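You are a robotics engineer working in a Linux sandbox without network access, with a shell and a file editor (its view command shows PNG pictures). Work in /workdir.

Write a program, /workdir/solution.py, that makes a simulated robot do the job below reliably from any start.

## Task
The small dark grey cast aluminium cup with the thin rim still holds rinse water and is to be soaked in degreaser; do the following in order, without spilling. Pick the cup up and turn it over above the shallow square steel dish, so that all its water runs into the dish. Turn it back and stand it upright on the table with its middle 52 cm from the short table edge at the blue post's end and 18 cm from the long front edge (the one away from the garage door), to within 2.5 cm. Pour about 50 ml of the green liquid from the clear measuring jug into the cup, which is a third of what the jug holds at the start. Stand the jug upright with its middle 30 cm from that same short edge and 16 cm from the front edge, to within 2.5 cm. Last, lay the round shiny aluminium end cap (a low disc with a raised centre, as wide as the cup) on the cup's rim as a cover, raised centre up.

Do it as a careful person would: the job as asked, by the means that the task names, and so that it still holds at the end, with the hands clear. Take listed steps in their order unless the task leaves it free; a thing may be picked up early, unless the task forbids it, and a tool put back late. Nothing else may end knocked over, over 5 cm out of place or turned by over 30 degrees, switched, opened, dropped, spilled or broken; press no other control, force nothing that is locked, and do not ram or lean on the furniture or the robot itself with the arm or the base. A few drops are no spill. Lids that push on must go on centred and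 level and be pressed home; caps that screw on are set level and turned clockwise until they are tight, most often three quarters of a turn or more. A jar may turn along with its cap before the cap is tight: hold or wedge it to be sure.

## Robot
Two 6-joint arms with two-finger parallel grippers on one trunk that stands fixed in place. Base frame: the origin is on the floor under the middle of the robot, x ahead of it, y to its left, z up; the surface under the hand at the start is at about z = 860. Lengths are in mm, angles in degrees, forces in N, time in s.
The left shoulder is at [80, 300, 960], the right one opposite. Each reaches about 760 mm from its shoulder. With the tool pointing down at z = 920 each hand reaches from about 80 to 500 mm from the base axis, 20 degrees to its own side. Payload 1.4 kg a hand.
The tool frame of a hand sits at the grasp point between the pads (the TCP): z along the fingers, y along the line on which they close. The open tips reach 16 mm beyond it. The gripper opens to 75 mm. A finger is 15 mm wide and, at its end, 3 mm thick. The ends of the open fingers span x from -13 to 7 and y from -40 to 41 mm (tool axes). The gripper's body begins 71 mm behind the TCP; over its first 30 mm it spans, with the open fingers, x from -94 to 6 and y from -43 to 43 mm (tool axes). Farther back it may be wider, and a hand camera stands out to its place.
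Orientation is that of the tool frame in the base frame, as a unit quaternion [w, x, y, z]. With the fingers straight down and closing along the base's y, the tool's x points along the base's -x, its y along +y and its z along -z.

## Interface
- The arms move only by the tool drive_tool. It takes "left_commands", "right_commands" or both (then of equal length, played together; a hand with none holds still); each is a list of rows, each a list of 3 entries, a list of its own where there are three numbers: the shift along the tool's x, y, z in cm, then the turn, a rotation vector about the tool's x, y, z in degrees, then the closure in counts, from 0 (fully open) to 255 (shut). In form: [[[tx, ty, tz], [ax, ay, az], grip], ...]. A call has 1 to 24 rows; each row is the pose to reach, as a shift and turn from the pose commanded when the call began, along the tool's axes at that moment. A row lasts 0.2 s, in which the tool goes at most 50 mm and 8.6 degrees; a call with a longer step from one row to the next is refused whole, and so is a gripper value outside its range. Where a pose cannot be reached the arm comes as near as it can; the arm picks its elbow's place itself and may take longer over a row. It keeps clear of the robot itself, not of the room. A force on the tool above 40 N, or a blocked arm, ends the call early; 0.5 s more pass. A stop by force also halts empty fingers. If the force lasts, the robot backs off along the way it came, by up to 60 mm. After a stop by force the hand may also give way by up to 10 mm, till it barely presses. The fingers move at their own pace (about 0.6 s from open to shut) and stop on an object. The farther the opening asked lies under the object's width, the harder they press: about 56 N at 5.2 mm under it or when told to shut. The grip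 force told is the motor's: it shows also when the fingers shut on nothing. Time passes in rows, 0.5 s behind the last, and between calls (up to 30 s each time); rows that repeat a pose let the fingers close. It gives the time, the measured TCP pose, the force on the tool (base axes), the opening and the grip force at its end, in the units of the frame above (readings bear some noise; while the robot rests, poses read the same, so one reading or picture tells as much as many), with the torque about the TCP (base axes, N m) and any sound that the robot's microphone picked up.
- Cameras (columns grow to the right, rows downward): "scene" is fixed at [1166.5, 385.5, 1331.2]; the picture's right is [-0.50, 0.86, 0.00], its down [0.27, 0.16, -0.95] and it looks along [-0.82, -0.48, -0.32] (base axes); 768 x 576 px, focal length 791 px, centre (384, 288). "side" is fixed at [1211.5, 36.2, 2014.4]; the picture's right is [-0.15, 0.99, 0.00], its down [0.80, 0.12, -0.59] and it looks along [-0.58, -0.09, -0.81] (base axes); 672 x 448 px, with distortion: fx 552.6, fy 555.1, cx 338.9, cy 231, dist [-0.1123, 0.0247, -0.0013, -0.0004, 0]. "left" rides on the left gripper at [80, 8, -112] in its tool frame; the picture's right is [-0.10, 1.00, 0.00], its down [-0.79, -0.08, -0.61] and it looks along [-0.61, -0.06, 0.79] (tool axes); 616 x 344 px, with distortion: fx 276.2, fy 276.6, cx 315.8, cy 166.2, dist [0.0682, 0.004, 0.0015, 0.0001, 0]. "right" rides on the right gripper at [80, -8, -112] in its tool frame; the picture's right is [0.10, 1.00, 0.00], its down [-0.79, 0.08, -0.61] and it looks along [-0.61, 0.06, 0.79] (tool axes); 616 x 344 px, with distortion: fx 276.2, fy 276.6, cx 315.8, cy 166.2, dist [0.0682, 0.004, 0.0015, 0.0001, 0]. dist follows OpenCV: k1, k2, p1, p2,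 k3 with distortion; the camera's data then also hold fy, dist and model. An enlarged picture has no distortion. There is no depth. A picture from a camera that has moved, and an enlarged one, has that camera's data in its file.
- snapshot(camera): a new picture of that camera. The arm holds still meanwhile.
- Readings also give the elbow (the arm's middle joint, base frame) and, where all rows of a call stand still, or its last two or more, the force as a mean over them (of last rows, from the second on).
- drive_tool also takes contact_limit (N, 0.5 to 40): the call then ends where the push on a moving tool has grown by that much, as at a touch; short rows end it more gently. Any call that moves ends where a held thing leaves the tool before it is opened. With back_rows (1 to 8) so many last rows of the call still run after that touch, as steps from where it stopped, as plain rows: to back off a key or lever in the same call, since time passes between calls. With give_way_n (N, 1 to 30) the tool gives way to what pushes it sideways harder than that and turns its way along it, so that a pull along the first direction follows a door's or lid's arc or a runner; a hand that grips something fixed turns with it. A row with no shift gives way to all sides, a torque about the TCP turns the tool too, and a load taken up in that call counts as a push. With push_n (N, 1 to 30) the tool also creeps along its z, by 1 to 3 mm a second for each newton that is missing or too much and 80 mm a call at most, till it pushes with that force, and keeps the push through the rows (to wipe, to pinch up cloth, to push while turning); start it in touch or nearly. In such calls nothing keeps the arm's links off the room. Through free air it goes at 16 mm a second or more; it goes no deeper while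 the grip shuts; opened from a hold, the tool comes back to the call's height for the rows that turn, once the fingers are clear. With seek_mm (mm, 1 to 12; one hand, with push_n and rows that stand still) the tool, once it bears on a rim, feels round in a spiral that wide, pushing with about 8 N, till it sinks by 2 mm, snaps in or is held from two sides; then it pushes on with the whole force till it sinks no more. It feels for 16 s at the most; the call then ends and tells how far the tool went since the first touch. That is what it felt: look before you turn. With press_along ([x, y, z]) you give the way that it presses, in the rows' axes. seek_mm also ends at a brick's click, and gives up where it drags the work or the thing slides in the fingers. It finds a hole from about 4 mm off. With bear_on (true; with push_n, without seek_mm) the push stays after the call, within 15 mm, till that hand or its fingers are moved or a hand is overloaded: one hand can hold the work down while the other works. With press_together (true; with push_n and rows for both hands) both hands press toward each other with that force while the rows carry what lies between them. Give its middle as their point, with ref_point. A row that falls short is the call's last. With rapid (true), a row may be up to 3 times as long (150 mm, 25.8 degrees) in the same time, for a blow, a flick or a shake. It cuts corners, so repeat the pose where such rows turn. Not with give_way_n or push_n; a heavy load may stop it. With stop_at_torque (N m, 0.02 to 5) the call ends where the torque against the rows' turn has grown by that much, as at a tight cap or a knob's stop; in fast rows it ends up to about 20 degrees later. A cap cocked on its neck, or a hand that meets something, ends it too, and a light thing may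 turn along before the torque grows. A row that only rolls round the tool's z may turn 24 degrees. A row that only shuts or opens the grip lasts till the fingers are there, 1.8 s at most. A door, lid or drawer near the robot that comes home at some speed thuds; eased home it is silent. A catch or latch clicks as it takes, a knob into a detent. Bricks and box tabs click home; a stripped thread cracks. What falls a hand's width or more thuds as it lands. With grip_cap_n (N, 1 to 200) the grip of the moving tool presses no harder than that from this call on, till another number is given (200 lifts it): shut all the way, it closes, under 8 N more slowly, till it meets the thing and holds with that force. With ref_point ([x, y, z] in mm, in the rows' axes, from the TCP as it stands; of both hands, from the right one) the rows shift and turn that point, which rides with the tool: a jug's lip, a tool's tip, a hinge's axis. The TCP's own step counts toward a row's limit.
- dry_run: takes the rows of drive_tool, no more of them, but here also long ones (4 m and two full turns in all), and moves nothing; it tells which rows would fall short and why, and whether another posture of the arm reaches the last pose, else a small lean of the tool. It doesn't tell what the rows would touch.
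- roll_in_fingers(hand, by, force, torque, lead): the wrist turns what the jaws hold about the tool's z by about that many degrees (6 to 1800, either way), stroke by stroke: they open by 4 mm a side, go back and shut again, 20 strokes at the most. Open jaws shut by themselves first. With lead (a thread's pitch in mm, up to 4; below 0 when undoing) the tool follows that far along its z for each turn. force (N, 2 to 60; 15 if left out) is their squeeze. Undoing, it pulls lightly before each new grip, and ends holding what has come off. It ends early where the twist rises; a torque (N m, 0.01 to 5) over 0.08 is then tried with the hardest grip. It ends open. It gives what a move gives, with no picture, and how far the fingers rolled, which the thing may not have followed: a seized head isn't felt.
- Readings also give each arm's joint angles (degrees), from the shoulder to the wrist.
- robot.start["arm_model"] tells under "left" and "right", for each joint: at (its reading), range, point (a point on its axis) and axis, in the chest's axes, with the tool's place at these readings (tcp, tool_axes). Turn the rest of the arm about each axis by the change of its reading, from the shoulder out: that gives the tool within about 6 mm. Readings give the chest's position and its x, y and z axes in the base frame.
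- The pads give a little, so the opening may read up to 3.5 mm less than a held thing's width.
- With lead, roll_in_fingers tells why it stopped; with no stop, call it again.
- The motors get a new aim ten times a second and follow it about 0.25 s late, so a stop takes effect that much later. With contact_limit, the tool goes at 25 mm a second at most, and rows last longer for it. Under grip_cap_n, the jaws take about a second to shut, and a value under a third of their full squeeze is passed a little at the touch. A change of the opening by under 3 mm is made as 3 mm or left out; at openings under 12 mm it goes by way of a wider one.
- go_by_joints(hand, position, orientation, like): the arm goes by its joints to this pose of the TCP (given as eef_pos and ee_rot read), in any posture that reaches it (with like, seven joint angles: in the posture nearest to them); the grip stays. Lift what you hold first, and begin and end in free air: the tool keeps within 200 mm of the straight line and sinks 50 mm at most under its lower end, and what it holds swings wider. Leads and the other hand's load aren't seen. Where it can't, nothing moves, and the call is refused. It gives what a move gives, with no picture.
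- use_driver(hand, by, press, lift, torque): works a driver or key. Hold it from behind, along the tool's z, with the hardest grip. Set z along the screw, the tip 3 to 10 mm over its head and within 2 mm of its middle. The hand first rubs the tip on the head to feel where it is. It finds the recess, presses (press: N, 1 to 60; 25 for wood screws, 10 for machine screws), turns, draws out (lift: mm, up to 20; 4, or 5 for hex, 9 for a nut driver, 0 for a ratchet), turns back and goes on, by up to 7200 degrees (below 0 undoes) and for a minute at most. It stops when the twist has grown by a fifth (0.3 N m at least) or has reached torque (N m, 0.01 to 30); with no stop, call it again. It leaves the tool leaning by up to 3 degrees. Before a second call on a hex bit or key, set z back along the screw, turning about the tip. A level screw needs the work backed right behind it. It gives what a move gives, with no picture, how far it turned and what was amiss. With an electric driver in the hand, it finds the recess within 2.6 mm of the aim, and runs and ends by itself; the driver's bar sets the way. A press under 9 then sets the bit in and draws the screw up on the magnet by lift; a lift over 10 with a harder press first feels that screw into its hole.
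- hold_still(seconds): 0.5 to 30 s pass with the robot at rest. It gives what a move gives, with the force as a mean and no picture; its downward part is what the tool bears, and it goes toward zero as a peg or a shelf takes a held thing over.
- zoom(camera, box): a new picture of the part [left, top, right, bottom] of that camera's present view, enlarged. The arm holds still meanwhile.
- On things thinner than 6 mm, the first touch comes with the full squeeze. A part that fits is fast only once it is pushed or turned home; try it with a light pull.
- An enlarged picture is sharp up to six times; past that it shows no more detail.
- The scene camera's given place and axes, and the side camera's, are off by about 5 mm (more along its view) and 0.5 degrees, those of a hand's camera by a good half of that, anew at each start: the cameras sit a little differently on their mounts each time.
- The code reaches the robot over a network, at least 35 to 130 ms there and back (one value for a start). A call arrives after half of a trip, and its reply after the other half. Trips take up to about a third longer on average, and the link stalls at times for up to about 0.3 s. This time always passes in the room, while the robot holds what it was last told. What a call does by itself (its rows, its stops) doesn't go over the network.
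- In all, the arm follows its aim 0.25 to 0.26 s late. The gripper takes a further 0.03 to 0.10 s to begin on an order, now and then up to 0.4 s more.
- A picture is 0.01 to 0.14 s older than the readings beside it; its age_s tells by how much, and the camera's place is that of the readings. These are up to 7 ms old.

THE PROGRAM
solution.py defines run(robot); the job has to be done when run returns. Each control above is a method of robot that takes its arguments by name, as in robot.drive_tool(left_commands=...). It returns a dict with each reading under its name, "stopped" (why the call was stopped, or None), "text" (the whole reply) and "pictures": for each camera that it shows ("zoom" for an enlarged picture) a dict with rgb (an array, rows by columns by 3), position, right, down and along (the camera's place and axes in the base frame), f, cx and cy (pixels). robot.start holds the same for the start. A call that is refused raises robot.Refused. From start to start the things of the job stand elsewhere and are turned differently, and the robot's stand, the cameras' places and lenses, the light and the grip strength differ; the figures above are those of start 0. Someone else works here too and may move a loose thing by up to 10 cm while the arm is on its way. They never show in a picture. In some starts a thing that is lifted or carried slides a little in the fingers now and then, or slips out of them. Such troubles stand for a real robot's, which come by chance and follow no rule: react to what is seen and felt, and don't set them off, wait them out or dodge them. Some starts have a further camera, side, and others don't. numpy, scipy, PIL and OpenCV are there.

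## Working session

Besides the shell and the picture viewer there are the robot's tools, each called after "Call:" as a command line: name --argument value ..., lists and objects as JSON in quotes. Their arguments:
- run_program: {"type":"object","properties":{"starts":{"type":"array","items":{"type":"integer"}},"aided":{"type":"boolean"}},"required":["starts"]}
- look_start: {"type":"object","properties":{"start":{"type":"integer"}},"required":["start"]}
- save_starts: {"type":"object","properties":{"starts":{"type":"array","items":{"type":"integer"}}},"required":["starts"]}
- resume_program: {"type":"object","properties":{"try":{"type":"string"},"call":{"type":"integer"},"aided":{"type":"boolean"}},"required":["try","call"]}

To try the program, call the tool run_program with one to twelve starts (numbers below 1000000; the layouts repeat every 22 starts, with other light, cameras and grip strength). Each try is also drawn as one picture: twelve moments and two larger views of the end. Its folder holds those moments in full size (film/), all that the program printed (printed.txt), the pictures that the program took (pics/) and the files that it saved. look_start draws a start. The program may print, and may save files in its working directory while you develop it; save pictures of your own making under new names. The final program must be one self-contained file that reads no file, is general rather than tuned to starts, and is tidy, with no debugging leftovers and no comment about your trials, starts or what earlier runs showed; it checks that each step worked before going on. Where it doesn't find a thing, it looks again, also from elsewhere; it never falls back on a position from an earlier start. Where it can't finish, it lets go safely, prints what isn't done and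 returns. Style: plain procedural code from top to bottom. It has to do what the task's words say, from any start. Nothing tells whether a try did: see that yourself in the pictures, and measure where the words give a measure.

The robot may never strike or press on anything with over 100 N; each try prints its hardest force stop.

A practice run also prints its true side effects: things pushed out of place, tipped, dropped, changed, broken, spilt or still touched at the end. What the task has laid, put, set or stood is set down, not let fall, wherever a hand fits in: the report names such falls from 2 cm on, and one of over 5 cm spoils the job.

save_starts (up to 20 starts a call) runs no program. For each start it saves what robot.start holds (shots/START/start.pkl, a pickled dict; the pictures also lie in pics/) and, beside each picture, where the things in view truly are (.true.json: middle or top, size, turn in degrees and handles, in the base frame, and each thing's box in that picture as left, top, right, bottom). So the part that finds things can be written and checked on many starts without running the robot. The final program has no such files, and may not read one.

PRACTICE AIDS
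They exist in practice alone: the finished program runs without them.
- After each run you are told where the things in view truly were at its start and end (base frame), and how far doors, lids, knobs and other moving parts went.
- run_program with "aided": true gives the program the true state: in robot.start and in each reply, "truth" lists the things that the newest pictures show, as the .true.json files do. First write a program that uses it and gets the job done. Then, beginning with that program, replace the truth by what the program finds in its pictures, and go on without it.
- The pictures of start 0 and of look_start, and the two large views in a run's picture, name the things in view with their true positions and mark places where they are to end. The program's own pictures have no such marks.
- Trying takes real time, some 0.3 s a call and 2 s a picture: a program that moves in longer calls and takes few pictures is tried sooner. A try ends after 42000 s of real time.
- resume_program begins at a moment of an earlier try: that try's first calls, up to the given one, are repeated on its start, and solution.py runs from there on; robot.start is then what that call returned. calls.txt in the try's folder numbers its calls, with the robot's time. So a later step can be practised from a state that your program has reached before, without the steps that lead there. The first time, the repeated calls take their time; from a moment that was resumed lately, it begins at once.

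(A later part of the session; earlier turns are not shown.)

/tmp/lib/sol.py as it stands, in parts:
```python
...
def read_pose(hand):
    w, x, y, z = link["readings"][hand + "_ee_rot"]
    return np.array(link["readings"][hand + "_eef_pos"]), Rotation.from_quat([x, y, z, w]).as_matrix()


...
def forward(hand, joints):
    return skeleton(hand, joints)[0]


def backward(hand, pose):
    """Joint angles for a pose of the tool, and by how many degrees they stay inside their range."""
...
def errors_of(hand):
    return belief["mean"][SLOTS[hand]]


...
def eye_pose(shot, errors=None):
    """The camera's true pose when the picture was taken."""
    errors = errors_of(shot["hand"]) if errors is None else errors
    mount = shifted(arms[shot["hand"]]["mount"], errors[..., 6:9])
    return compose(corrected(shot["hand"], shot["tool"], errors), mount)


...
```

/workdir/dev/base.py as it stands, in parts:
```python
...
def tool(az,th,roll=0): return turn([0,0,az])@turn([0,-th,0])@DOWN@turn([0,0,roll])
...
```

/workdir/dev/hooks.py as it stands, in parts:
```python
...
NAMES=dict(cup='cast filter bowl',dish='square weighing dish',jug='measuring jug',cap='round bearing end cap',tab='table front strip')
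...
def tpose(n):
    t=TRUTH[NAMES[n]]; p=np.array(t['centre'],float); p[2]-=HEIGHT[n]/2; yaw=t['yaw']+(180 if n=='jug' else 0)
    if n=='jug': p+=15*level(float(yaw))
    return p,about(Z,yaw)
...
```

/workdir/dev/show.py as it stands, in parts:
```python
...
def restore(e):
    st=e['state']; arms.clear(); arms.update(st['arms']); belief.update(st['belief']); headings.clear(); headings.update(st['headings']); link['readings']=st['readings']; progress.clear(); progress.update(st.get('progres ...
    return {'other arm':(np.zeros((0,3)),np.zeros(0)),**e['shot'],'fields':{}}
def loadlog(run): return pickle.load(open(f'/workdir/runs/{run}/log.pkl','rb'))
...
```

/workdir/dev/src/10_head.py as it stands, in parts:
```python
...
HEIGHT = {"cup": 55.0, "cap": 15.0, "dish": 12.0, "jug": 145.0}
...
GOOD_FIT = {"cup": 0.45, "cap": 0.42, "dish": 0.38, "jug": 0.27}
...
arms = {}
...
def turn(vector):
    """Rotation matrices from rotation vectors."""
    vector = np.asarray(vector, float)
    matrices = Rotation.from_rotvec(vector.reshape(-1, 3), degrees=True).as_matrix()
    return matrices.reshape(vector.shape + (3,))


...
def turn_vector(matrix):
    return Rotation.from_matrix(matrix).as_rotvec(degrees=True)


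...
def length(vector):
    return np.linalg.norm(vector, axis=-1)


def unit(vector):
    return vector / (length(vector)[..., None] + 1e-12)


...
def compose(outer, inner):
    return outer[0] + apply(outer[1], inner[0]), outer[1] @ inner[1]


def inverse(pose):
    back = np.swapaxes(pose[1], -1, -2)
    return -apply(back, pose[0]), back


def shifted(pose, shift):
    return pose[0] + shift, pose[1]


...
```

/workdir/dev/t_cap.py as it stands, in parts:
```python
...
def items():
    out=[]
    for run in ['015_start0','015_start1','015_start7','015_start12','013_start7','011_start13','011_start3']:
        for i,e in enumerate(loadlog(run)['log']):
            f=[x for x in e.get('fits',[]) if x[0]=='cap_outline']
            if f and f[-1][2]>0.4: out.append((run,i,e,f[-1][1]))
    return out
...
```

View /workdir/runs/017_start12/film.png

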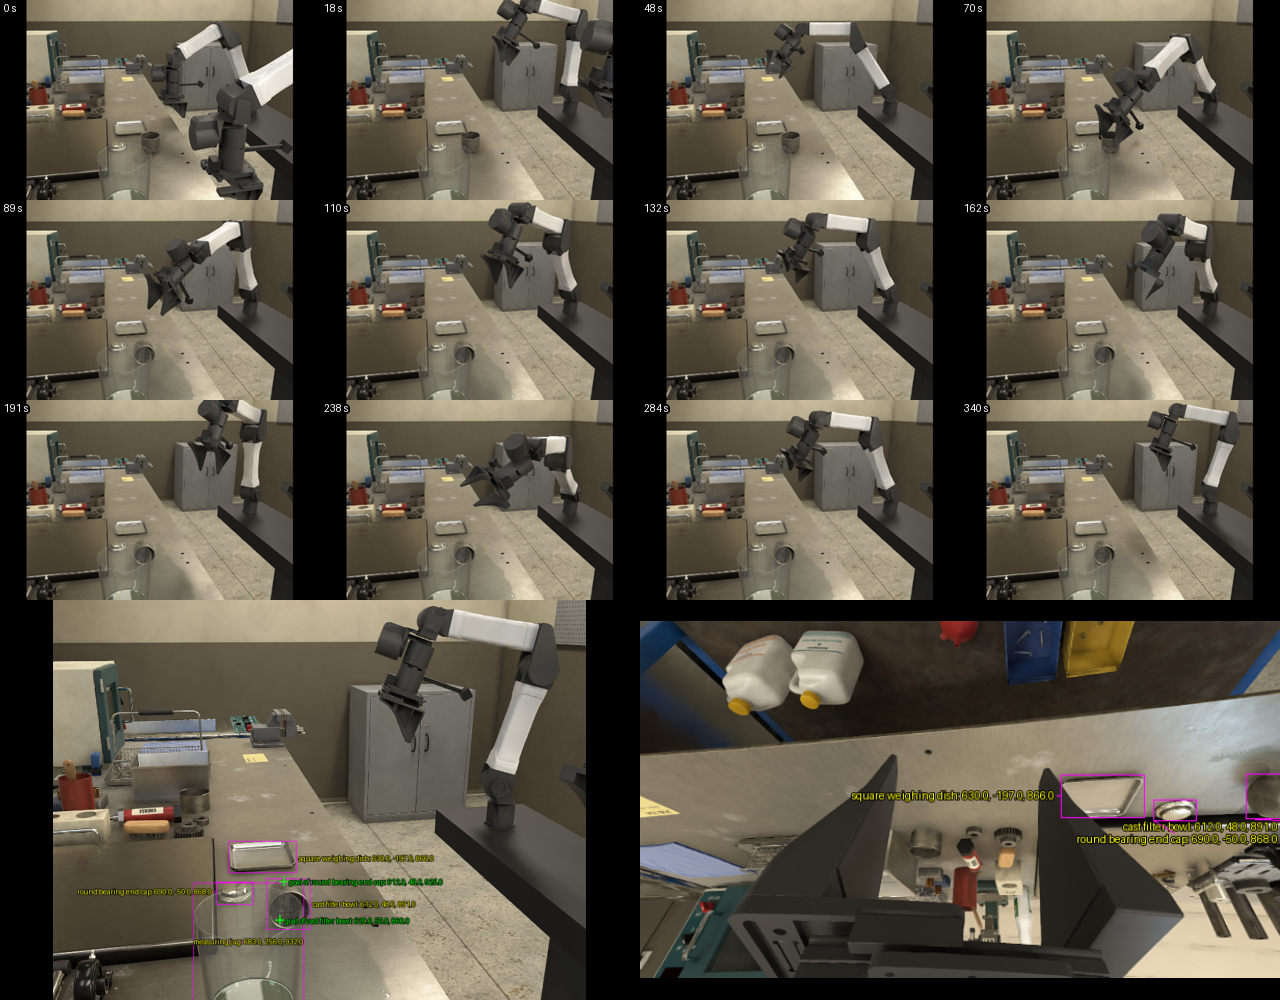

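```bash
cd /workdir/dev; sed -n 1,40p /workdir/runs/017_start12/dev.txt | cut -c1-190 | sed -n 12,40p; sed -n 52,68p /workdir/runs/017_start12/calls.txt | cut -c1-250; python show.py 017_start12 3 520 20-27
```

```text
[35 57.8]  fit 17 cap at [683.7, -49.4, 863.9] moved [-4.0, 4.4, 3.9] [0.0, 0.0, 0.0] q 0.70 seen 1.00
[35 57.8] DONE survey
[35 57.8] corner [0.0, -7.9] jug [ 6.2 -0.4] dish [-4.8 -2.2] cup [-3.7 -1.9] cap [-4.5  1.6]
[35 57.8] PICK cup
[41 64.5]  fit 19 cup at [580.6, -14.1, 858.8] moved [4.3, -0.1, -1.2] [0.0, 0.0, 0.0] q 0.75 seen 1.00
[45 67.5]  fit 21 cup at [581.1, -13.0, 858.6] moved [2.4, 1.0, -1.4] [0.0, 0.0, 0.0] q 0.72 seen 1.00
[51 72.4]  fit 23 cup at [580.9, -12.0, 858.9] moved [1.1, 1.5, -1.1] [0.0, 0.0, 0.0] q 0.87 seen 0.80
[53 73.9]  fit 24 cup at [581.3, -15.5, 859.5] moved [0.8, -2.1, 7.6] [-0.2, 1.4, -0.0] q 0.82 seen 0.54
[54 73.9]  fit 25 cup at [581.3, -15.7, 859.5] moved [0.8, -2.3, -0.4] [-0.2, 1.3, -0.0] q 0.83 seen 0.54
[54 73.9]  fit 25 cup at [581.3, -15.5, 859.4] moved [-0.0, -0.1, -0.2] [-0.1, 0.5, 0.0] q 0.84 seen 0.54
[59 79.2]  fit 26 cup at [580.3, -15.4, 881.0] moved [0.1, 0.1, 8.9] [0.9, -0.5, -0.0] q 0.82 seen 0.54
[60 79.2]  fit 27 cup at [579.7, -15.0, 881.1] moved [-0.5, 0.5, 1.1] [0.1, 0.5, -0.0] q 0.82 seen 0.54
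[60 79.2]  fit 27 cup at [579.7, -15.0, 881.3] moved [-0.5, 0.4, 0.3] [-0.5, 0.8, 0.0] q 0.82 seen 0.54
[60 79.2] picked right err [0.8, 0.6, 0.6] F [4.7, 1.9, -1.0] open 62.00 cup at [579.7, -15.0, 881.1] tilt 2.00 true 0 cerr [-0.3, 0.3, 0.6]
[61 79.2] stopped stopped in row 6 (right hand): the held thing left the tool; the commanded pose is now the measured one
[61 83.3] TROUBLE in empty_cup the right arm stopped: stopped in row 6 (right hand): the held thing left the tool; the commanded pose is now the measured one
[61 83.3] RECOVER
[61 83.3] let go right err [0.0, -0.0, -0.0] F [5.0, 2.8, -0.1] open 0.00 cup at [589.8, -20.3, 923.8] tilt 1.29 true 89 cerr [-13.6, -68.8, 60.3]
[70 99.4]  fit 29 jug at [688.6, 267.8, 861.9] moved [-1.7, -3.0, 1.9] [0.0, 0.0, -0.2] q 0.45 seen 0.94
[74 106.7]  fit 31 dish at [621.9, -200.8, 863.3] moved [-4.8, -1.4, 3.3] [0.0, 0.0, 0.2] q 0.79 seen 1.00
[77 109.9]  fit 33 cup at [598.0, -22.2, 867.0] moved [8.2, -1.9, 7.0] [0.0, 0.0, 0.0] q 0.12 seen 1.00
[79 109.9]  fit 35 cup at [608.9, -7.2, 860.4] moved [19.1, 13.1, 0.4] [0.0, 0.0, 0.0] q 0.12 seen 1.00
[79 109.9] SEARCH cup
[90 123.8]  fit 41 cup at [757.1, -354.4, 856.3] moved [-4.8, -2.8, -3.7] [0.0, 0.0, 0.0] q 0.11 seen 1.00
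[94 132.0]  fit 43 cup at [695.9, -348.9, 865.5] moved [17.9, 2.7, 5.5] [0.0, 0.0, 0.0] q 0.17 seen 1.00
[97 137.0]  fit 45 cup at [766.3, 88.2, 860.1] moved [0.9, -4.8, 0.1] [0.0, 0.0, 0.0] q 0.07 seen 1.00
[100 142.9]  fit 47 cup at [622.8, -85.4, 862.4] moved [14.9, 17.7, 2.4] [0.0, 0.0, 0.0] q 0.25 seen 1.00
[111 158.3]  fit 53 cup at [723.5, 84.4, 860.7] moved [-17.3, 9.0, 0.7] [0.0, 0.0, 0.0] q 0.12 seen 1.00
[114 162.5]  fit 55 cup at [627.4, -9.8, 858.9] moved [-11.9, 2.3, -1.1] [0.0, 0.0, 0.0] q 0.14 seen 1.00
52 73.9 s drive_tool
53 74.0 s snapshot
54 74.2 s zoom
55 76.0 s drive_tool
56 77.1 s drive_tool
57 78.3 s drive_tool
58 79.2 s drive_tool
59 79.3 s snapshot
60 79.5 s zoom
61 83.3 s drive_tool
62 85.3 s drive_tool
63 86.9 s drive_tool
64 88.8 s drive_tool
65 90.0 s drive_tool
66 91.0 s drive_tool
67 95.1 s drive_tool
68 99.4 s drive_tool
```

View /tmp/a.png

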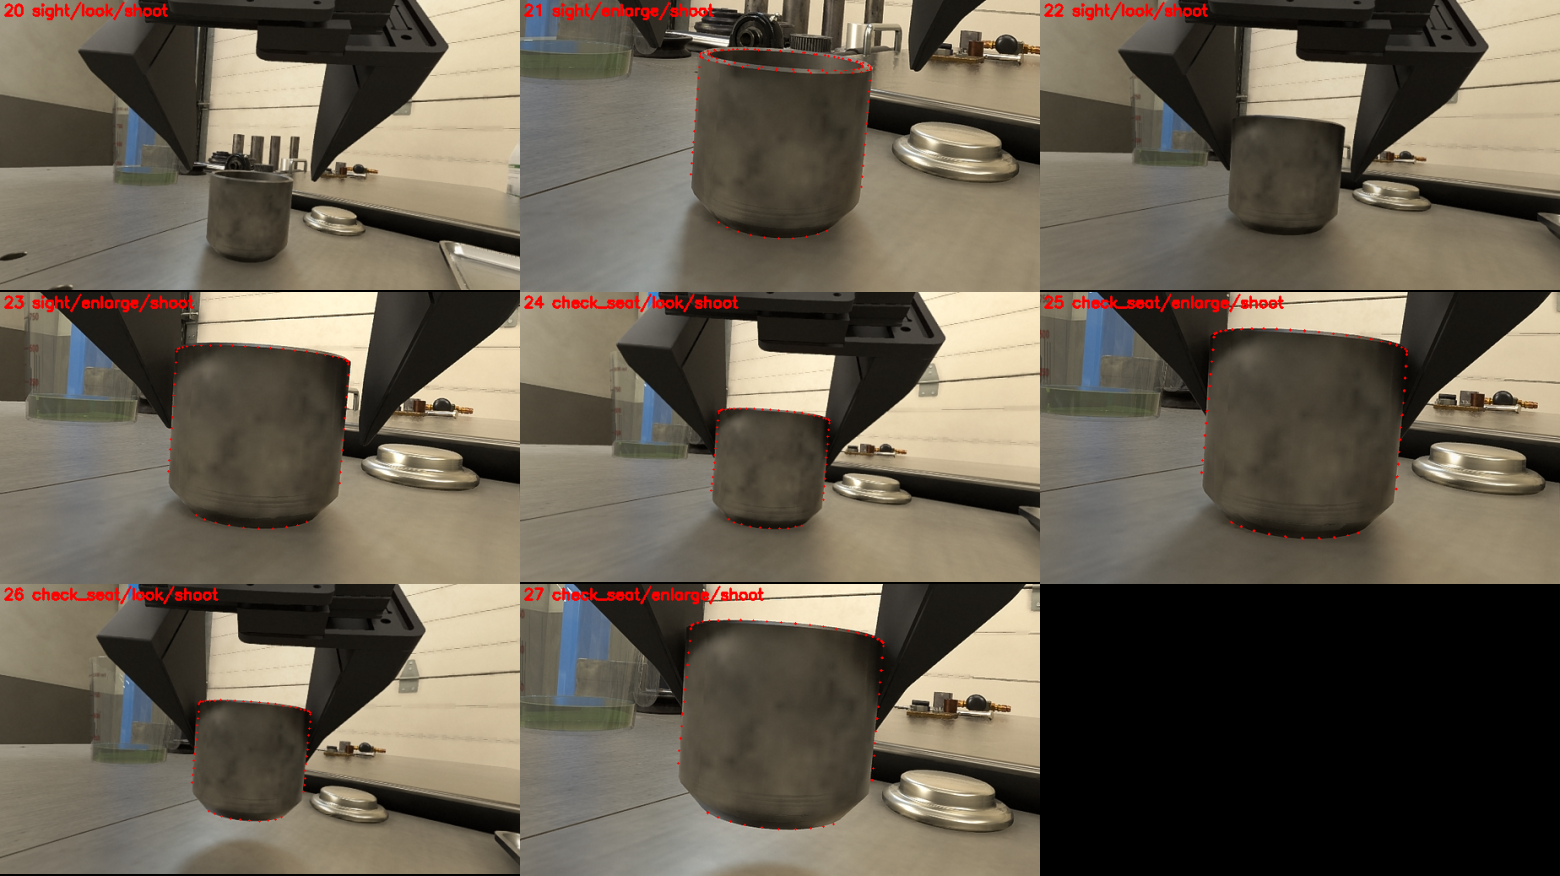

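```bash
cd /workdir/dev; for r in 017_start3 017_start9; do echo == $r; awk '/PICK cap/{f=1} f' /workdir/runs/$r/dev.txt | cut -c1-170 | grep -v "fit .* \(jug\|dish\)" | head -34; done
```

```text
== 017_start3
[298 481.1] PICK cap
[304 486.6]  fit 95 cap at [589.6, -101.2, 858.6] moved [0.6, 1.9, -1.4] [0.0, 0.0, 0.0] q 0.67 seen 1.00
[311 492.8]  fit 97 cap at [589.3, -100.5, 858.4] moved [0.3, 2.3, -1.6] [0.0, 0.0, 0.0] q 0.65 seen 1.00
[315 495.7]  fit 99 cap at [587.2, -100.8, 860.7] moved [-1.9, 1.8, 0.7] [0.0, 0.0, 0.0] q 0.57 seen 0.99
[318 498.7]  fit 100 cap at [592.5, -102.9, 858.7] moved [3.8, -0.1, 7.0] [0.3, -2.6, 0.0] q 0.55 seen 0.92
[319 498.7]  fit 101 cap at [588.4, -103.6, 859.9] moved [-0.3, -0.7, 0.2] [0.5, -0.3, -0.0] q 0.60 seen 0.89
[319 498.7]  fit 101 cap at [592.8, -102.6, 858.7] moved [0.3, 0.3, 0.0] [0.1, 0.2, 0.0] q 0.63 seen 0.91
[325 505.5]  fit 102 cap at [593.4, -103.5, 875.1] moved [9.8, 1.5, 6.0] [2.3, -1.8, -0.0] q 0.41 seen 0.92
[326 505.5]  fit 103 cap at [587.9, -104.1, 875.9] moved [4.3, 0.9, -1.2] [-0.2, -2.5, -0.0] q 0.53 seen 0.92
[326 505.5]  fit 103 cap at [593.6, -103.1, 875.0] moved [0.2, 0.4, -0.1] [-0.0, -0.5, -0.0] q 0.40 seen 0.93
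[328 508.9] stopped stopped in row 8 (right hand): the held thing left the tool; the commanded pose is now the measured one
[328 511.5] TROUBLE in pick_up the right arm stopped: stopped in row 8 (right hand): the held thing left the tool; the commanded pose is now the measured one
[328 511.5] TROUBLE in cover_cup the right arm stopped: stopped in row 8 (right hand): the held thing left the tool; the commanded pose is now the measured one
[328 511.5] RECOVER
[328 511.5] let go right err [0.0, 0.0, 0.0] F [1.4, 0.1, -0.1] open 43.60 cap at [590.9, -101.7, 863.4] tilt 1.07 true 0 cerr [0.7, -1.7, 2.9]
[344 536.0]  fit 109 cup at [520.6, -1.2, 862.8] moved [-1.7, -2.2, 2.8] [0.0, 0.0, 0.0] q 0.76 seen 1.00
[347 539.3]  fit 111 cap at [588.6, -104.1, 860.1] moved [-2.3, -2.4, 0.1] [0.0, 0.0, 0.0] q 0.65 seen 1.00
[357 552.4]  fit 117 cup at [520.8, 0.3, 862.3] moved [-1.4, -0.6, 2.3] [0.0, 0.0, 0.0] q 0.75 seen 1.00
[360 555.7]  fit 119 cap at [588.6, -103.4, 859.5] moved [-0.2, -0.1, -0.5] [0.0, 0.0, 0.0] q 0.65 seen 1.00
[360 555.7] DONE stand cup
[360 555.7] corner [1.6, -7.5] jug [3.8 1.2] dish [-1.9 -3.7] cup [-0.7 -1.1] cap [-1.4 -3.3]
[360 555.7] DONE stand jug
[360 555.7] corner [1.6, -7.5] jug [3.8 1.2] dish [-1.9 -3.7] cup [-0.7 -1.1] cap [-1.4 -3.3]
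[360 555.7] PICK cap
[366 561.1]  fit 121 cap at [590.3, -101.8, 858.7] moved [1.8, 1.5, -1.3] [0.0, 0.0, 0.0] q 0.64 seen 1.00
[373 567.3]  fit 123 cap at [590.2, -102.0, 858.9] moved [1.3, 0.7, -1.1] [0.0, 0.0, 0.0] q 0.63 seen 1.00
[377 570.2]  fit 125 cap at [589.3, -102.4, 859.3] moved [-0.0, 0.1, -0.7] [0.0, 0.0, 0.0] q 0.57 seen 1.00
[380 573.2]  fit 126 cap at [592.2, -102.7, 859.6] moved [2.2, -0.4, 7.2] [0.3, -1.8, 0.0] q 0.57 seen 0.88
[381 573.2]  fit 127 cap at [592.3, -103.0, 859.7] moved [2.3, -0.6, -0.6] [-0.2, -2.0, -0.0] q 0.64 seen 0.89
[381 573.2]  fit 127 cap at [592.6, -102.9, 859.6] moved [0.3, -0.2, 0.0] [-0.5, -0.3, -0.0] q 0.65 seen 0.89
[385 577.8]  fit 128 cap at [596.0, -102.4, 877.4] moved [7.4, 0.8, 7.0] [2.5, 0.8, 0.1] q 0.41 seen 0.91
[386 577.8]  fit 129 cap at [589.1, -103.2, 878.6] moved [0.5, 0.0, 0.2] [0.2, 0.4, 0.0] q 0.56 seen 0.89
[386 577.8]  fit 129 cap at [595.7, -101.4, 877.3] moved [-0.2, 1.0, -0.1] [-0.5, -0.6, -0.0] q 0.43 seen 0.90
[386 577.8] picked right err [0.4, -0.0, 0.8] F [-0.7, 0.5, -2.4] open 60.80 cap at [589.1, -103.2, 878.6] tilt 1.09 true 0 cerr [2.0, -1.2, 0.1]
== 017_start9
[305 517.1] PICK cap
[311 522.6]  fit 100 cap at [648.2, -149.3, 859.1] moved [-7.7, 2.4, -0.9] [0.0, 0.0, 0.0] q 0.67 seen 1.00
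[318 528.8]  fit 102 cap at [656.0, -147.7, 857.7] moved [2.1, 4.1, -2.3] [0.0, 0.0, 0.0] q 0.64 seen 1.00
[322 531.9]  fit 104 cap at [659.8, -149.9, 858.0] moved [5.4, 1.6, -2.0] [0.0, 0.0, 0.0] q 0.60 seen 1.00
[325 535.1]  fit 105 cap at [657.1, -151.7, 859.1] moved [2.0, -0.6, 7.2] [-0.0, -1.7, -0.0] q 0.62 seen 0.86
[326 535.1]  fit 106 cap at [656.7, -151.5, 858.9] moved [1.6, -0.4, -1.0] [0.0, -0.5, -0.0] q 0.66 seen 0.87
[326 535.1]  fit 106 cap at [658.0, -151.3, 858.6] moved [0.9, 0.4, -0.5] [0.1, 0.9, 0.0] q 0.68 seen 0.88
[327 535.1] stopped stopped in row 5 (right hand): the held thing left the tool; the commanded pose is now the measured one
[327 538.5] TROUBLE in pick_up the right arm stopped: stopped in row 5 (right hand): the held thing left the tool; the commanded pose is now the measured one
[327 538.5] TROUBLE in cover_cup the right arm stopped: stopped in row 5 (right hand): the held thing left the tool; the commanded pose is now the measured one
[327 538.5] RECOVER
[327 538.5] let go right err [0.0, 0.0, 0.0] F [-0.2, -0.1, -0.1] open 43.50 cap at [653.8, -152.8, 866.6] tilt 1.14 true 0 cerr [20.9, 0.3, 6.1]
[343 565.1]  fit 112 cup at [579.8, -52.1, 864.2] moved [-2.6, -0.4, 4.2] [0.0, 0.0, 0.0] q 0.75 seen 1.00
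[346 568.3]  fit 114 cap at [649.9, -156.7, 861.4] moved [-3.9, -4.0, 1.4] [0.0, 0.0, 0.0] q 0.65 seen 1.00
[356 583.6]  fit 120 cup at [579.4, -50.9, 863.4] moved [-2.7, 0.6, 3.4] [0.0, 0.0, 0.0] q 0.76 seen 1.00
[359 586.9]  fit 122 cap at [649.4, -155.3, 859.6] moved [-0.7, 0.3, -0.4] [0.0, 0.0, 0.0] q 0.65 seen 1.00
[359 586.9] DONE stand cup
[359 586.9] corner [3.1, -9.8] jug [ 4.5 -3.6] dish [0.3 1.3] cup [ 2.9 -0.3] cap [16.7 -2.4]
[359 586.9] DONE stand jug
[359 586.9] corner [3.1, -9.8] jug [ 4.5 -3.6] dish [0.3 1.3] cup [ 2.9 -0.3] cap [16.7 -2.4]
[359 586.9] PICK cap
[366 593.4]  fit 124 cap at [641.4, -154.2, 860.2] moved [-8.3, 1.2, 0.2] [0.0, 0.0, 0.0] q 0.67 seen 1.00
[373 599.6]  fit 126 cap at [647.7, -152.2, 858.5] moved [1.4, 2.9, -1.5] [0.0, 0.0, 0.0] q 0.63 seen 1.00
[377 602.7]  fit 128 cap at [651.5, -152.7, 859.2] moved [4.9, 2.0, -0.8] [0.0, 0.0, 0.0] q 0.57 seen 1.00
[380 605.8]  fit 129 cap at [651.1, -154.7, 858.9] moved [3.5, -0.3, 7.2] [0.0, -0.6, -0.0] q 0.67 seen 0.82
[381 605.8]  fit 130 cap at [649.9, -154.8, 859.4] moved [2.2, -0.5, -0.4] [0.1, -0.1, -0.0] q 0.66 seen 0.82
[381 605.8]  fit 130 cap at [653.4, -154.5, 858.7] moved [2.3, 0.2, -0.3] [0.0, -1.1, -0.0] q 0.71 seen 0.84
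[386 611.5]  fit 131 cap at [657.2, -153.1, 881.6] moved [6.6, 1.6, 6.1] [1.0, -2.4, 0.0] q 0.52 seen 0.86
[387 611.5]  fit 132 cap at [654.4, -154.5, 882.1] moved [3.8, 0.2, -1.3] [0.4, -0.9, 0.0] q 0.62 seen 0.84
[387 611.5]  fit 132 cap at [655.8, -154.0, 881.9] moved [-1.4, -0.9, 0.3] [-0.5, 0.7, -0.0] q 0.63 seen 0.84
[387 611.5] picked right err [0.3, 0.3, 0.7] F [4.0, 1.5, -3.5] open 60.90 cap at [654.4, -154.5, 882.1] tilt 1.47 true 0 cerr [20.2, -1.6, 0.6]
[394 621.1]  fit 133 cap at [582.2, -46.8, 944.9] moved [2.5, 2.4, 7.4] [0.8, -0.4, -0.0] q 0.58 seen 0.86
[395 621.1]  fit 134 cap at [579.0, -49.6, 946.1] moved [2.9, 0.6, -0.8] [-0.0, -0.6, 0.0] q 0.61 seen 0.84
[395 621.1]  fit 134 cap at [582.4, -47.3, 945.2] moved [0.1, -0.5, 0.3] [-1.1, -0.3, -0.0] q 0.63 seen 0.85
```

```bash
cd /workdir/dev; cat > t_kin.py <<'EOF'
"""batch-fit arm error models to logged sightings with truth"""
from show import *
from scipy.optimize import least_squares
def data(run,hand):
    L=loadlog(run)['log']; out=[]
    for i,e in enumerate(L):
        if e['shot'].get('hand')!=hand or not e['box'] or 'sight' not in e['tag'] or not e.get('fits'): continue
        f=e['fits'][-1]; n=f[0][:-8]; k=restore(e); T=e['state']['truth']
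        if f[2]<GOOD_FIT[n]+0.08 or NAMES[n] not in T or T[NAMES[n]].get('tilt',0)>3: continue
        p=tpose(T,n)[0]; p[2]=T[NAMES[n]]['centre'][2]-HEIGHT[n]/2; p[2]=860 if p[2]<870 else 915
        out.append(dict(i=i,n=n,j=backward(hand,k['tool'])[0],R=eye_pose(k)[1],v=f[1][0],p=p,load=bool(arms[hand]['load'])))
    return out
def model(hand,j,x):
    P,R=forward(hand,j+x[:6]); R=R@turn(x[12:15]); P=P+x[9:12]+R@x[15:18]*0
    return compose((P,R),shifted(arms[hand]['mount'],x[6:9]))
def resid(hand,D,x):
    r=[]
    for d in D:
        P,R=model(hand,d['j'],x); e=P+d['R']@d['v']-d['p']; s=unit(d['R']@d['v']); l=length(d['v'])
        al=e@s; w=2 if d['n']=='jug' else 1
        r.append(np.r_[(e-al*s)/(0.6+0.004*l)/w,al/(0.6+0.012*l)/w,turn_vector(R@d['R'].T)/0.3])
    return np.array(r)
MODELS=dict(cur=[.6,.7,.7,3,3,3,4,4,4,30,30,30,0,0,0],free=[5,5,5,9,9,9,4,4,4,30,30,30,0,0,0],joints=[5,5,5,9,9,9,4,4,4,0,0,0,0,0,0],tcp=[.6,.7,.7,1,1,1,4,4,4,4,4,4,9,9,9],all=[5,5,5,9,9,9,4,4,4,30,30,30,9,9,9])
if __name__=='__main__':
  for a in sys.argv[1:]:
    run,hand=a.split(':'); D=data(run,hand); print(a,len(D))
    for m,s in MODELS.items():
        s=np.r_[s,0,0,0]
        f=least_squares(lambda u:np.r_[resid(hand,D,u*s).ravel(),u],np.zeros(len(s)),loss='soft_l1',f_scale=2)
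        r=resid(hand,D,f.x*s); print(f'  {m:7s} cost {2*f.cost:5.0f} pos {np.sqrt((r[:,:4]**2).sum(1).mean()/3):.2f} rot {np.sqrt((r[:,4:]**2).mean()):.2f}',(f.x*s)[:15].round(1))
EOF
python t_kin.py 017_start9:right 017_start9:left 017_start3:right 017_start6:right 017_start14:right 017_start16:right 015_start1:left 017_start16:left
```

```text
017_start9:right 34
  cur     cost   268 pos 1.71 rot 0.45 [  0.2   0.4   0.4   9.9   2.1  -1.3  -1.2   1.5  -4.3  39.5  -6.5 -11.7   0.    0.    0. ]
  free    cost   260 pos 1.72 rot 0.45 [  0.2   0.3   0.6   9.8   2.1  -1.3  -1.1   1.6  -3.8  39.5  -6.6 -10.7   0.    0.    0. ]
  joints  cost   695 pos 3.41 rot 0.71 [-1.4  5.3 -4.4  9.7  3.  -2.6 -9.8 -4.4  4.4  0.   0.   0.   0.   0.   0. ]
  tcp     cost   329 pos 1.74 rot 0.43 [ 0.1  0.4  1.1  9.2  2.   0.   0.3  1.  -0.7 37.5 -6.1 -4.9 -0.2  0.  -1.5]
  all     cost   260 pos 1.72 rot 0.44 [  0.2   0.3   0.7   9.8   2.    0.6  -1.1   0.6  -3.7  39.4  -6.6 -10.6  -0.1   0.   -1.9]
017_start9:left 14
  cur     cost    22 pos 0.24 rot 0.65 [ 0.   0.2  0.2  1.3  0.7  3.   3.2  1.6  2.9  4.6 -0.9  0.8  0.   0.   0. ]
  free    cost    21 pos 0.24 rot 0.65 [ 0.   0.4  0.2  1.1  0.7  3.   3.2  1.3  3.2  3.7 -0.3  1.9  0.   0.   0. ]
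  joints  cost    22 pos 0.32 rot 0.65 [ 0.1  0.8 -0.5  1.4  0.7  3.   1.2  1.3  3.4  0.   0.   0.   0.   0.   0. ]
  tcp     cost    23 pos 0.28 rot 0.64 [ 0.1  0.5  0.2  1.   0.5  0.2  2.1  2.8  3.6  2.2  0.7  1.8 -0.2 -0.   2.8]
  all     cost    20 pos 0.24 rot 0.64 [ 0.   0.4  0.2  1.2  0.6  3.8  3.2  1.2  3.2  4.  -0.5  2.  -0.2 -0.1 -0.8]
017_start3:right 30
  cur     cost    47 pos 0.53 rot 0.47 [-0.5 -0.4  0.3  1.2  0.3  4.4 -4.4  2.1 -0.5  6.9  0.5 -9.7  0.   0.   0. ]
  free    cost    44 pos 0.52 rot 0.47 [-0.5 -0.5  0.7  1.   0.3  4.4 -4.4  2.3  0.1  7.2  0.5 -8.7  0.   0.   0. ]
  joints  cost    56 pos 0.61 rot 0.49 [-0.8  0.1  0.7  0.3  0.5  4.1 -4.1  1.7  6.1  0.   0.   0.   0.   0.   0. ]
  tcp     cost    51 pos 0.54 rot 0.46 [-0.5 -0.2  0.7  0.7  0.2  0.3 -3.7  5.6  2.8  4.5 -0.2 -4.5 -0.1  0.   4.1]
  all     cost    43 pos 0.52 rot 0.46 [-0.5 -0.5  0.7  1.   0.2  5.6 -4.4  1.6  0.2  7.   0.6 -8.5 -0.1  0.  -1.2]
017_start6:right 29
  cur     cost    53 pos 0.63 rot 0.44 [-0.4  0.1  0.1 -1.5  1.1  0.7  6.8  3.7 -1.7 -4.  -1.4 -1.9  0.   0.   0. ]
  free    cost    52 pos 0.63 rot 0.44 [-0.4  0.1  0.2 -1.6  1.1  0.7  6.7  3.7 -1.5 -4.4 -1.4 -1.2  0.   0.   0. ]
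  joints  cost    69 pos 0.76 rot 0.44 [-0.3 -0.5  1.7 -2.4  1.   0.8  8.4  4.1 -3.6  0.   0.   0.   0.   0.   0. ]
  tcp     cost    57 pos 0.63 rot 0.44 [-0.3  0.1  0.  -1.3  1.   0.2  6.8  4.1 -2.1 -3.3 -1.2 -2.7  0.  -0.   0.6]
  all     cost    52 pos 0.63 rot 0.43 [-0.4  0.1  0.2 -1.6  1.1  3.3  6.7  1.8 -1.5 -4.4 -1.3 -1.1  0.  -0.  -2.6]
017_start14:right 18
  cur     cost    38 pos 0.62 rot 0.54 [-0.3  0.   0.3 -2.3  0.3 -3.8 -0.5  0.5 -3.9 -7.3  6.1 -1.7  0.   0.   0. ]
  free    cost    36 pos 0.62 rot 0.54 [-0.3 -0.   0.6 -2.5  0.3 -3.9 -0.5  0.5 -3.5 -7.6  6.2 -0.5  0.   0.   0. ]
  joints  cost    67 pos 0.92 rot 0.67 [ 0.3 -0.3  1.3 -2.9 -0.1 -3.3  0.3  3.7 -5.6  0.   0.   0.   0.   0.   0. ]
  tcp     cost    45 pos 0.63 rot 0.55 [-0.2  0.   0.1 -2.   0.1 -0.1 -0.6 -1.6 -4.3 -6.   5.1 -2.5 -0.1 -0.1 -3.6]
  all     cost    36 pos 0.62 rot 0.54 [-0.3 -0.   0.6 -2.5  0.3 -2.5 -0.5 -0.3 -3.6 -7.5  6.1 -0.5 -0.  -0.  -1.3]
017_start16:right 22
  cur     cost    47 pos 0.67 rot 0.52 [ 0.1  0.2  0.   2.1 -1.   1.3  2.9  3.5 -0.6  8.5  1.2 -3.1  0.   0.   0. ]
  free    cost    46 pos 0.66 rot 0.53 [ 0.1  0.2 -0.   2.1 -1.   1.3  2.9  3.4 -0.6  8.5  1.1 -3.2  0.   0.   0. ]
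  joints  cost    77 pos 0.97 rot 0.52 [ 0.   1.1 -1.4  2.7 -0.9  1.3  1.7  2.7  5.4  0.   0.   0.   0.   0.   0. ]
  tcp     cost    51 pos 0.69 rot 0.47 [ 0.1  0.4  0.3  1.5 -1.   0.2  3.3  4.7  1.1  6.4  0.9 -0.1 -0.1  0.2  1. ]
  all     cost    43 pos 0.67 rot 0.47 [ 0.1  0.2 -0.   2.  -1.   3.9  3.4  1.8 -0.7  8.4  1.  -3.3 -0.1  0.2 -2.6]
015_start1:left 7
  cur     cost     7 pos 0.21 rot 0.33 [  0.4  -0.2  -0.2  -3.8  -1.6   2.1   1.5   0.3  -0.9 -17.1  -1.6  -2.5   0.    0.    0. ]
  free    cost     4 pos 0.23 rot 0.31 [  0.5  -0.3  -0.1  -3.8  -1.7   2.2   1.2   0.2  -1.  -16.9  -2.3  -3.    0.    0.    0. ]
  joints  cost    32 pos 1.32 rot 0.41 [ 0.2 -3.2  4.6 -5.5 -1.5  2.  -0.7 -1.5 -2.7  0.   0.   0.   0.   0.   0. ]
  tcp     cost    22 pos 0.28 rot 0.42 [  0.1  -0.4  -0.3  -2.9  -0.7   0.    0.    0.5  -1.6 -14.3  -0.9  -3.1   0.7  -0.6   1.8]
  all     cost     3 pos 0.21 rot 0.30 [  0.4  -0.3  -0.1  -3.7  -1.3   1.3   0.9   0.1  -0.8 -17.   -1.9  -2.2   0.3  -0.2   0.8]
017_start16:left 8
  cur     cost    16 pos 0.46 rot 0.46 [ 1.1 -0.1  0.2  3.3 -2.7 -1.6 -0.4 -2.8 -2.7 16.3  3.6 -5.9  0.   0.   0. ]
  free    cost    10 pos 0.38 rot 0.46 [ 1.3 -1.8  1.7  3.5 -2.8 -1.5 -0.3 -1.8 -0.9 21.3  0.2 -7.4  0.   0.   0. ]
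  joints  cost    21 pos 0.78 rot 0.52 [ 1.6  2.7 -1.7  2.5 -3.  -1.2 -4.  -1.5 -3.3  0.   0.   0.   0.   0.   0. ]
  tcp     cost    32 pos 0.68 rot 0.47 [ 1.1  0.7  0.5  2.2 -2.3 -0.1 -2.5 -2.6 -1.4  8.7  1.7 -0.7  0.4  0.1 -1.5]
  all     cost     9 pos 0.37 rot 0.44 [ 1.3 -1.6  1.6  3.7 -2.8 -3.6 -0.6 -1.5 -0.9 21.3  1.6 -7.2  0.1 -0.2  2.1]
```

```bash
cd /workdir/dev; cat > /tmp/q5.py <<'EOF'
import sys; sys.path.insert(0,'/workdir/dev')
from t_kin import *
run,hand=sys.argv[1].split(':'); D=data(run,hand); s=np.r_[MODELS['cur'],0,0,0]
print(arms[hand]['links'],arms[hand]['wrist'],arms[hand]['range'].tolist())
f=least_squares(lambda u:np.r_[resid(hand,D,u*s).ravel(),u],np.zeros(len(s)),loss='soft_l1',f_scale=2); x=f.x*s
for d in D:
    P,R=model(hand,d['j'],x); print(d['i'],d['n'],d['load'],'j',d['j'].round(),'lean',d['j'][1:4].sum().round(),'dist',length(d['v']).round(),'err',(P+d['R']@d['v']-d['p']).round(1),turn_vector(R@d['R'].T).round(1))
EOF
python /tmp/q5.py 017_start9:right
```

```text
(np.float64(264.039466746924), np.float64(252.22571240854884), np.float64(73.93901689777992)) [ -44.04   -0.04 -166.3 ] [[-148.0, 173.0], [-88.0, 118.0], [2.0, 175.0], [-88.0, 88.0], [-88.0, 88.0], [-118.0, 118.0]]
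11 dish False j [-8. -3. 86. 61. -3.  3.] lean 144.0 dist 407.0 err [  3.4   0.9 -11.4] [-0.   0.5 -0.1]
13 cup False j [34. 11. 71. 61. -5.  7.] lean 143.0 dist 378.0 err [-6.2 -0.9  4.6] [-0.3  0.2 -0.1]
15 cap False j [18. 20. 59. 64. -4.  4.] lean 143.0 dist 391.0 err [ 7.1 -1.9  2.5] [-0.2  0.1 -0. ]
17 cup False j [ 33.   2. 116.  -1.  -5.   4.] lean 118.0 dist 251.0 err [-6.8  1.2  1.4] [-0.1  0.  -0.1]
19 cup False j [ 33.  15. 110.  -8.  -5.   4.] lean 117.0 dist 191.0 err [-5.7  1.7 -0.9] [ 0.   0.  -0.1]
21 cup False j [ 32.  27. 102. -11.  -5.   4.] lean 117.0 dist 143.0 err [-2.7  2.1 -1.7] [ 0.1 -0.  -0. ]
35 cup False j [31. 13. 69. 62. -5.  6.] lean 144.0 dist 375.0 err [-8.3 -1.6  4.7] [-0.1 -0.2  0. ]
37 dish False j [-9. -1. 84. 61. -3.  2.] lean 144.0 dist 389.0 err [-4.8  1.5  2.5] [-0.1  0.   0. ]
39 cup False j [31. 12. 69. 63. -5.  6.] lean 143.0 dist 387.0 err [-7.8 -1.7  4.2] [-0.2 -0.  -0. ]
41 cap False j [18. 22. 55. 66. -4.  4.] lean 143.0 dist 392.0 err [ 9.4 -1.9  1.3] [-0.1 -0.  -0. ]
51 cup False j [  10.   17.   62.   67.   24. -104.] lean 147.0 dist 393.0 err [ 9.1 -4.2  1.2] [ 0.2 -0.1  0.3]
74 dish False j [-10.  -2.  84.  61.  -2.   2.] lean 143.0 dist 385.0 err [-9.1 -1.1  4.3] [ 0.3 -0.1  0.2]
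76 cup False j [30. 14. 66. 64. -4.  6.] lean 143.0 dist 389.0 err [-6.8 -2.4  4.5] [-0.   0.1  0.1]
78 cap False j [18. 22. 55. 66. -3.  4.] lean 143.0 dist 393.0 err [ 9.1 -4.   1.7] [ 0.  -0.   0.1]
94 dish False j [-10.  -2.  84.  61.  -2.   2.] lean 143.0 dist 386.0 err [-9.6 -0.6  4.9] [ 0.2 -0.1  0.2]
96 cup False j [30. 14. 65. 64. -4.  6.] lean 143.0 dist 387.0 err [-7.4 -2.3  4.8] [-0.   0.1  0.1]
98 cap False j [18. 22. 54. 67. -3.  4.] lean 143.0 dist 394.0 err [ 9.8 -3.2  1.1] [ 0.  -0.   0.1]
100 cap False j [16. 16. 95. 13. -3.  3.] lean 125.0 dist 252.0 err [-0.  -1.3  0.8] [ 0.1 -0.  -0. ]
102 cap False j [16. 27. 91.  6. -3.  3.] lean 124.0 dist 198.0 err [ 5.5  2.  -1.8] [0.2 0.1 0.1]
104 cap False j [16. 39. 82.  4. -3.  3.] lean 124.0 dist 151.0 err [ 9.5  1.8 -2.7] [ 0.2 -0.1  0.2]
110 dish False j [-9. -2. 84. 61. -3.  2.] lean 143.0 dist 387.0 err [-9.5  0.9  4.8] [ 0.1 -0.   0. ]
112 cup False j [31. 14. 66. 63. -5.  7.] lean 143.0 dist 387.0 err [-7.9 -0.9  4.4] [-0.1  0.  -0. ]
114 cap False j [18. 22. 55. 66. -4.  5.] lean 143.0 dist 388.0 err [ 8.7 -2.8  1.6] [0. 0. 0.]
118 dish False j [-9. -1. 83. 62. -3.  2.] lean 144.0 dist 388.0 err [-6.1 -1.4  5. ] [ 0.1  0.1 -0.2]
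120 cup False j [31. 14. 65. 64. -5.  7.] lean 143.0 dist 387.0 err [-8.  -0.4  4.6] [-0.1  0.1 -0.1]
122 cap False j [18. 21. 56. 66. -4.  5.] lean 143.0 dist 392.0 err [ 8.5 -2.   1. ] [-0.1  0.  -0.1]
124 cap False j [16. 15. 98. 12. -3.  3.] lean 124.0 dist 249.0 err [-0.9 -0.9  0.6] [ 0.1  0.1 -0.1]
126 cap False j [16. 26. 93.  6. -4.  3.] lean 125.0 dist 198.0 err [ 4.4  2.  -1.9] [0.1 0.  0. ]
128 cap False j [16. 37. 85.  3. -4.  3.] lean 124.0 dist 149.0 err [ 7.8  2.8 -2.1] [ 0.1 -0.   0.2]
136 cup True j [29. 28. 79. 19. -4.  4.] lean 126.0 dist 197.0 err [2.  2.1 0.7] [-0.1 -0.3 -0.1]
140 cup True j [29. 30. 82. 14. -4.  4.] lean 125.0 dist 181.0 err [ 4.   0.1 -1.4] [ 0.1 -0.3 -0.3]
142 cap False j [23. 27. 44. 70.  5. 18.] lean 141.0 dist 341.0 err [12.7 -2.4  1.2] [-0.1 -0.3 -0.2]
146 dish False j [-10.  -1.  82.  61.  -3.   2.] lean 142.0 dist 385.0 err [-5.6  1.4  2.4] [ 0.  -0.1 -0.1]
150 cap False j [ 42.  24.  53.  65. -22. -21.] lean 142.0 dist 335.0 err [ 0.4  2.4 -2.3] [-0.1 -0.1  0.1]
```

```bash
cd /workdir/dev; cat > /tmp/q6.py <<'EOF'
import sys; sys.path.insert(0,'/workdir/dev')
from t_kin import *
run,hand=sys.argv[1].split(':'); D=data(run,hand); L=loadlog(run)['log']
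for d in D:
    e=L[d['i']]; k=restore(e); r=e['state']['readings']; m=shifted(arms[hand]['mount'],errors_of(hand)[6:9])
    sight=d['R']@d['v']; eyeP=d['p']-sight; tool=compose((eyeP,d['R']),inverse(m))
    ja=np.array(r[hand+'_joint angles'])[[0,1,3,4,5,6]]-[0,0,0,0,90,0]
    print(d['i'],d['n'],'read',k['tool'][0].round(),'rd-pic',(read_pose(hand)[0]-k['tool'][0]).round(1),'fk-read',(forward(hand,ja)[0]-read_pose(hand)[0]).round(1),'true-read',(tool[0]-k['tool'][0]).round(1),'T',d['p'].round())
EOF
python /tmp/q6.py 017_start9:right
```

```text
11 dish read [ 403. -357. 1092.] rd-pic [ 0.3 -0.2  0.2] fk-read [ 2.3 16.1  0.1] true-read [ -2.9   6.2 -14.3] T [ 567. -396.  860.]
13 cup read [ 409.  -78. 1092.] rd-pic [0.2 0.1 0.1] fk-read [-17.2  24.7   0.8] true-read [  7.7 -21.5 -31.9] T [549. -31. 860.]
15 cap read [ 488. -166. 1097.] rd-pic [ 0.2  0.1 -0.1] fk-read [-7.3 21.7  0.2] true-read [ -8.4  -9.9 -30.3] T [ 640. -150.  860.]
17 cup read [ 458.  -56. 1010.] rd-pic [0.3 0.1 0.3] fk-read [-17.9  26.8  -0.1] true-read [ 14.2 -19.  -46.5] T [549. -31. 860.]
19 cup read [501. -30. 975.] rd-pic [ 0.1 -0.3  0.3] fk-read [-16.4  24.8   0.1] true-read [ 12.9 -19.3 -44.7] T [549. -31. 860.]
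21 cup read [540. -10. 942.] rd-pic [0.3 0.1 0.2] fk-read [-14.7  22.5   0.2] true-read [  9.3 -19.7 -44.1] T [549. -31. 860.]
35 cup read [ 427.  -93. 1092.] rd-pic [ 0.3 -0.2  0.1] fk-read [-15.   24.2   0.9] true-read [  8.7 -19.2 -32.3] T [569. -54. 860.]
37 dish read [ 409. -364. 1098.] rd-pic [ 0.2 -0.   0.1] fk-read [ 3.1 17.7  0.1] true-read [  5.1   5.8 -29.4] T [ 567. -396.  860.]
39 cup read [ 418.  -94. 1100.] rd-pic [ 0.1 -0.3  0. ] fk-read [-15.6  25.    1.1] true-read [  8.5 -19.4 -31.6] T [569. -54. 860.]
41 cap read [ 495. -168. 1102.] rd-pic [ 0.1 -0.  -0.2] fk-read [-6.8 21.3  0.6] true-read [-11.   -9.8 -29.4] T [ 640. -150.  860.]
51 cup read [ 518. -193. 1118.] rd-pic [-0.2  0.3 -0.1] fk-read [   4.  -138.    29.4] true-read [ -8.   -2.7 -34.9] T [569. -54. 860.]
74 dish read [ 409. -365. 1099.] rd-pic [-0.1 -0.1 -0.1] fk-read [ 2.4 12.7  0.2] true-read [  9.3   7.7 -31.5] T [ 567. -396.  860.]
76 cup read [ 431.  -99. 1101.] rd-pic [0.4 0.3 0. ] fk-read [-12.4  21.1   0.4] true-read [  7.4 -18.1 -31.8] T [579. -51. 860.]
78 cap read [ 494. -170. 1102.] rd-pic [ 0.5 -0.  -0.3] fk-read [-5.7 18.   0.5] true-read [-11.2  -7.8 -29.8] T [ 640. -150.  860.]
94 dish read [ 407. -366. 1099.] rd-pic [-0.5 -0.8 -0.4] fk-read [ 2.6 12.4  0.4] true-read [  9.4   8.  -32.2] T [ 567. -396.  860.]
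96 cup read [ 430.  -94. 1102.] rd-pic [0.1 0.  0.3] fk-read [-13.1  21.9   0.6] true-read [  7.5 -18.3 -32.5] T [579. -51. 860.]
98 cap read [ 494. -169. 1103.] rd-pic [0.2 0.1 0.1] fk-read [-5.9 18.8  0.6] true-read [-12.1  -8.4 -29.2] T [ 640. -150.  860.]
100 cap read [ 559. -167. 1007.] rd-pic [ 0.4 -0.  -0. ] fk-read [-5.4 18.8  0.7] true-read [  1.6  -7.5 -42.5] T [ 640. -150.  860.]
102 cap read [ 601. -153.  961.] rd-pic [0.3 0.  0.3] fk-read [-5.9 19.8  0.2] true-read [ -4.2 -11.2 -40.1] T [ 640. -150.  860.]
104 cap read [ 639. -142.  921.] rd-pic [0.2 0.3 0.2] fk-read [-5.6 18.4 -0.1] true-read [ -8.7 -11.4 -39.7] T [ 640. -150.  860.]
110 dish read [ 407. -363. 1099.] rd-pic [ 0.3 -0.1  0.2] fk-read [ 2.6 15.2 -0.1] true-read [  9.    6.5 -31.9] T [ 567. -396.  860.]
112 cup read [ 429.  -91. 1101.] rd-pic [ 0.2 -0.  -0.3] fk-read [-14.5  23.6   0.6] true-read [  7.6 -20.  -32.1] T [579. -51. 860.]
114 cap read [ 493. -167. 1103.] rd-pic [ 0.4 -0.1 -0.2] fk-read [-6.7 21.3  0.2] true-read [-11.1  -9.2 -29.7] T [ 633. -153.  860.]
118 dish read [ 409. -362. 1098.] rd-pic [ 0.5  0.3 -0.2] fk-read [ 2.5 15.8  0.2] true-read [  5.4   9.  -31.5] T [ 567. -396.  860.]
120 cup read [ 429.  -92. 1102.] rd-pic [ 0.3  0.  -0.1] fk-read [-14.   23.7   0.9] true-read [  7.5 -20.2 -32.1] T [579. -51. 860.]
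122 cap read [ 489. -169. 1103.] rd-pic [ 0.5 -0.1 -0.2] fk-read [-7.  21.2  0.7] true-read [-11.1  -9.6 -28.7] T [ 633. -153.  860.]
124 cap read [ 552. -168. 1005.] rd-pic [0.1 0.5 0.1] fk-read [-6.  20.5 -0.3] true-read [  2.3  -8.  -42.3] T [ 633. -153.  860.]
126 cap read [ 592. -155.  959.] rd-pic [0.4 0.1 0.2] fk-read [-7.2 22.8 -0.7] true-read [ -3.7 -11.4 -39.9] T [ 633. -153.  860.]
128 cap read [ 632. -144.  920.] rd-pic [ 0.3 -0.2  0.3] fk-read [-6.4 22.   0.2] true-read [ -7.3 -12.4 -40.1] T [ 633. -153.  860.]
136 cup read [ 558.  -32. 1001.] rd-pic [ 0.3 -0.3  0.2] fk-read [-12.4  21.6   0.5] true-read [  0.2 -19.9 -42.2] T [579. -51. 860.]
140 cup read [566. -37. 980.] rd-pic [0.2 0.  0.4] fk-read [-12.7  22.7  -0.3] true-read [ -2.3 -16.6 -40.6] T [579. -51. 860.]
142 cap read [ 480.  -90. 1123.] rd-pic [-0.   0.1  0. ] fk-read [ 11.5 -23.   -1.7] true-read [-14.1 -13.2 -30.1] T [577. -51. 915.]
146 dish read [ 416. -369. 1102.] rd-pic [ 0.2 -0.   0.4] fk-read [ 2.9 16.1 -0. ] true-read [  5.3   6.9 -30.3] T [ 567. -396.  860.]
150 cap read [ 453.  -53. 1113.] rd-pic [ 0.3 -0.  -0.3] fk-read [-77.4  97.9  -9.4] true-read [  5.5 -26.9 -27.5] T [577. -51. 915.]
```

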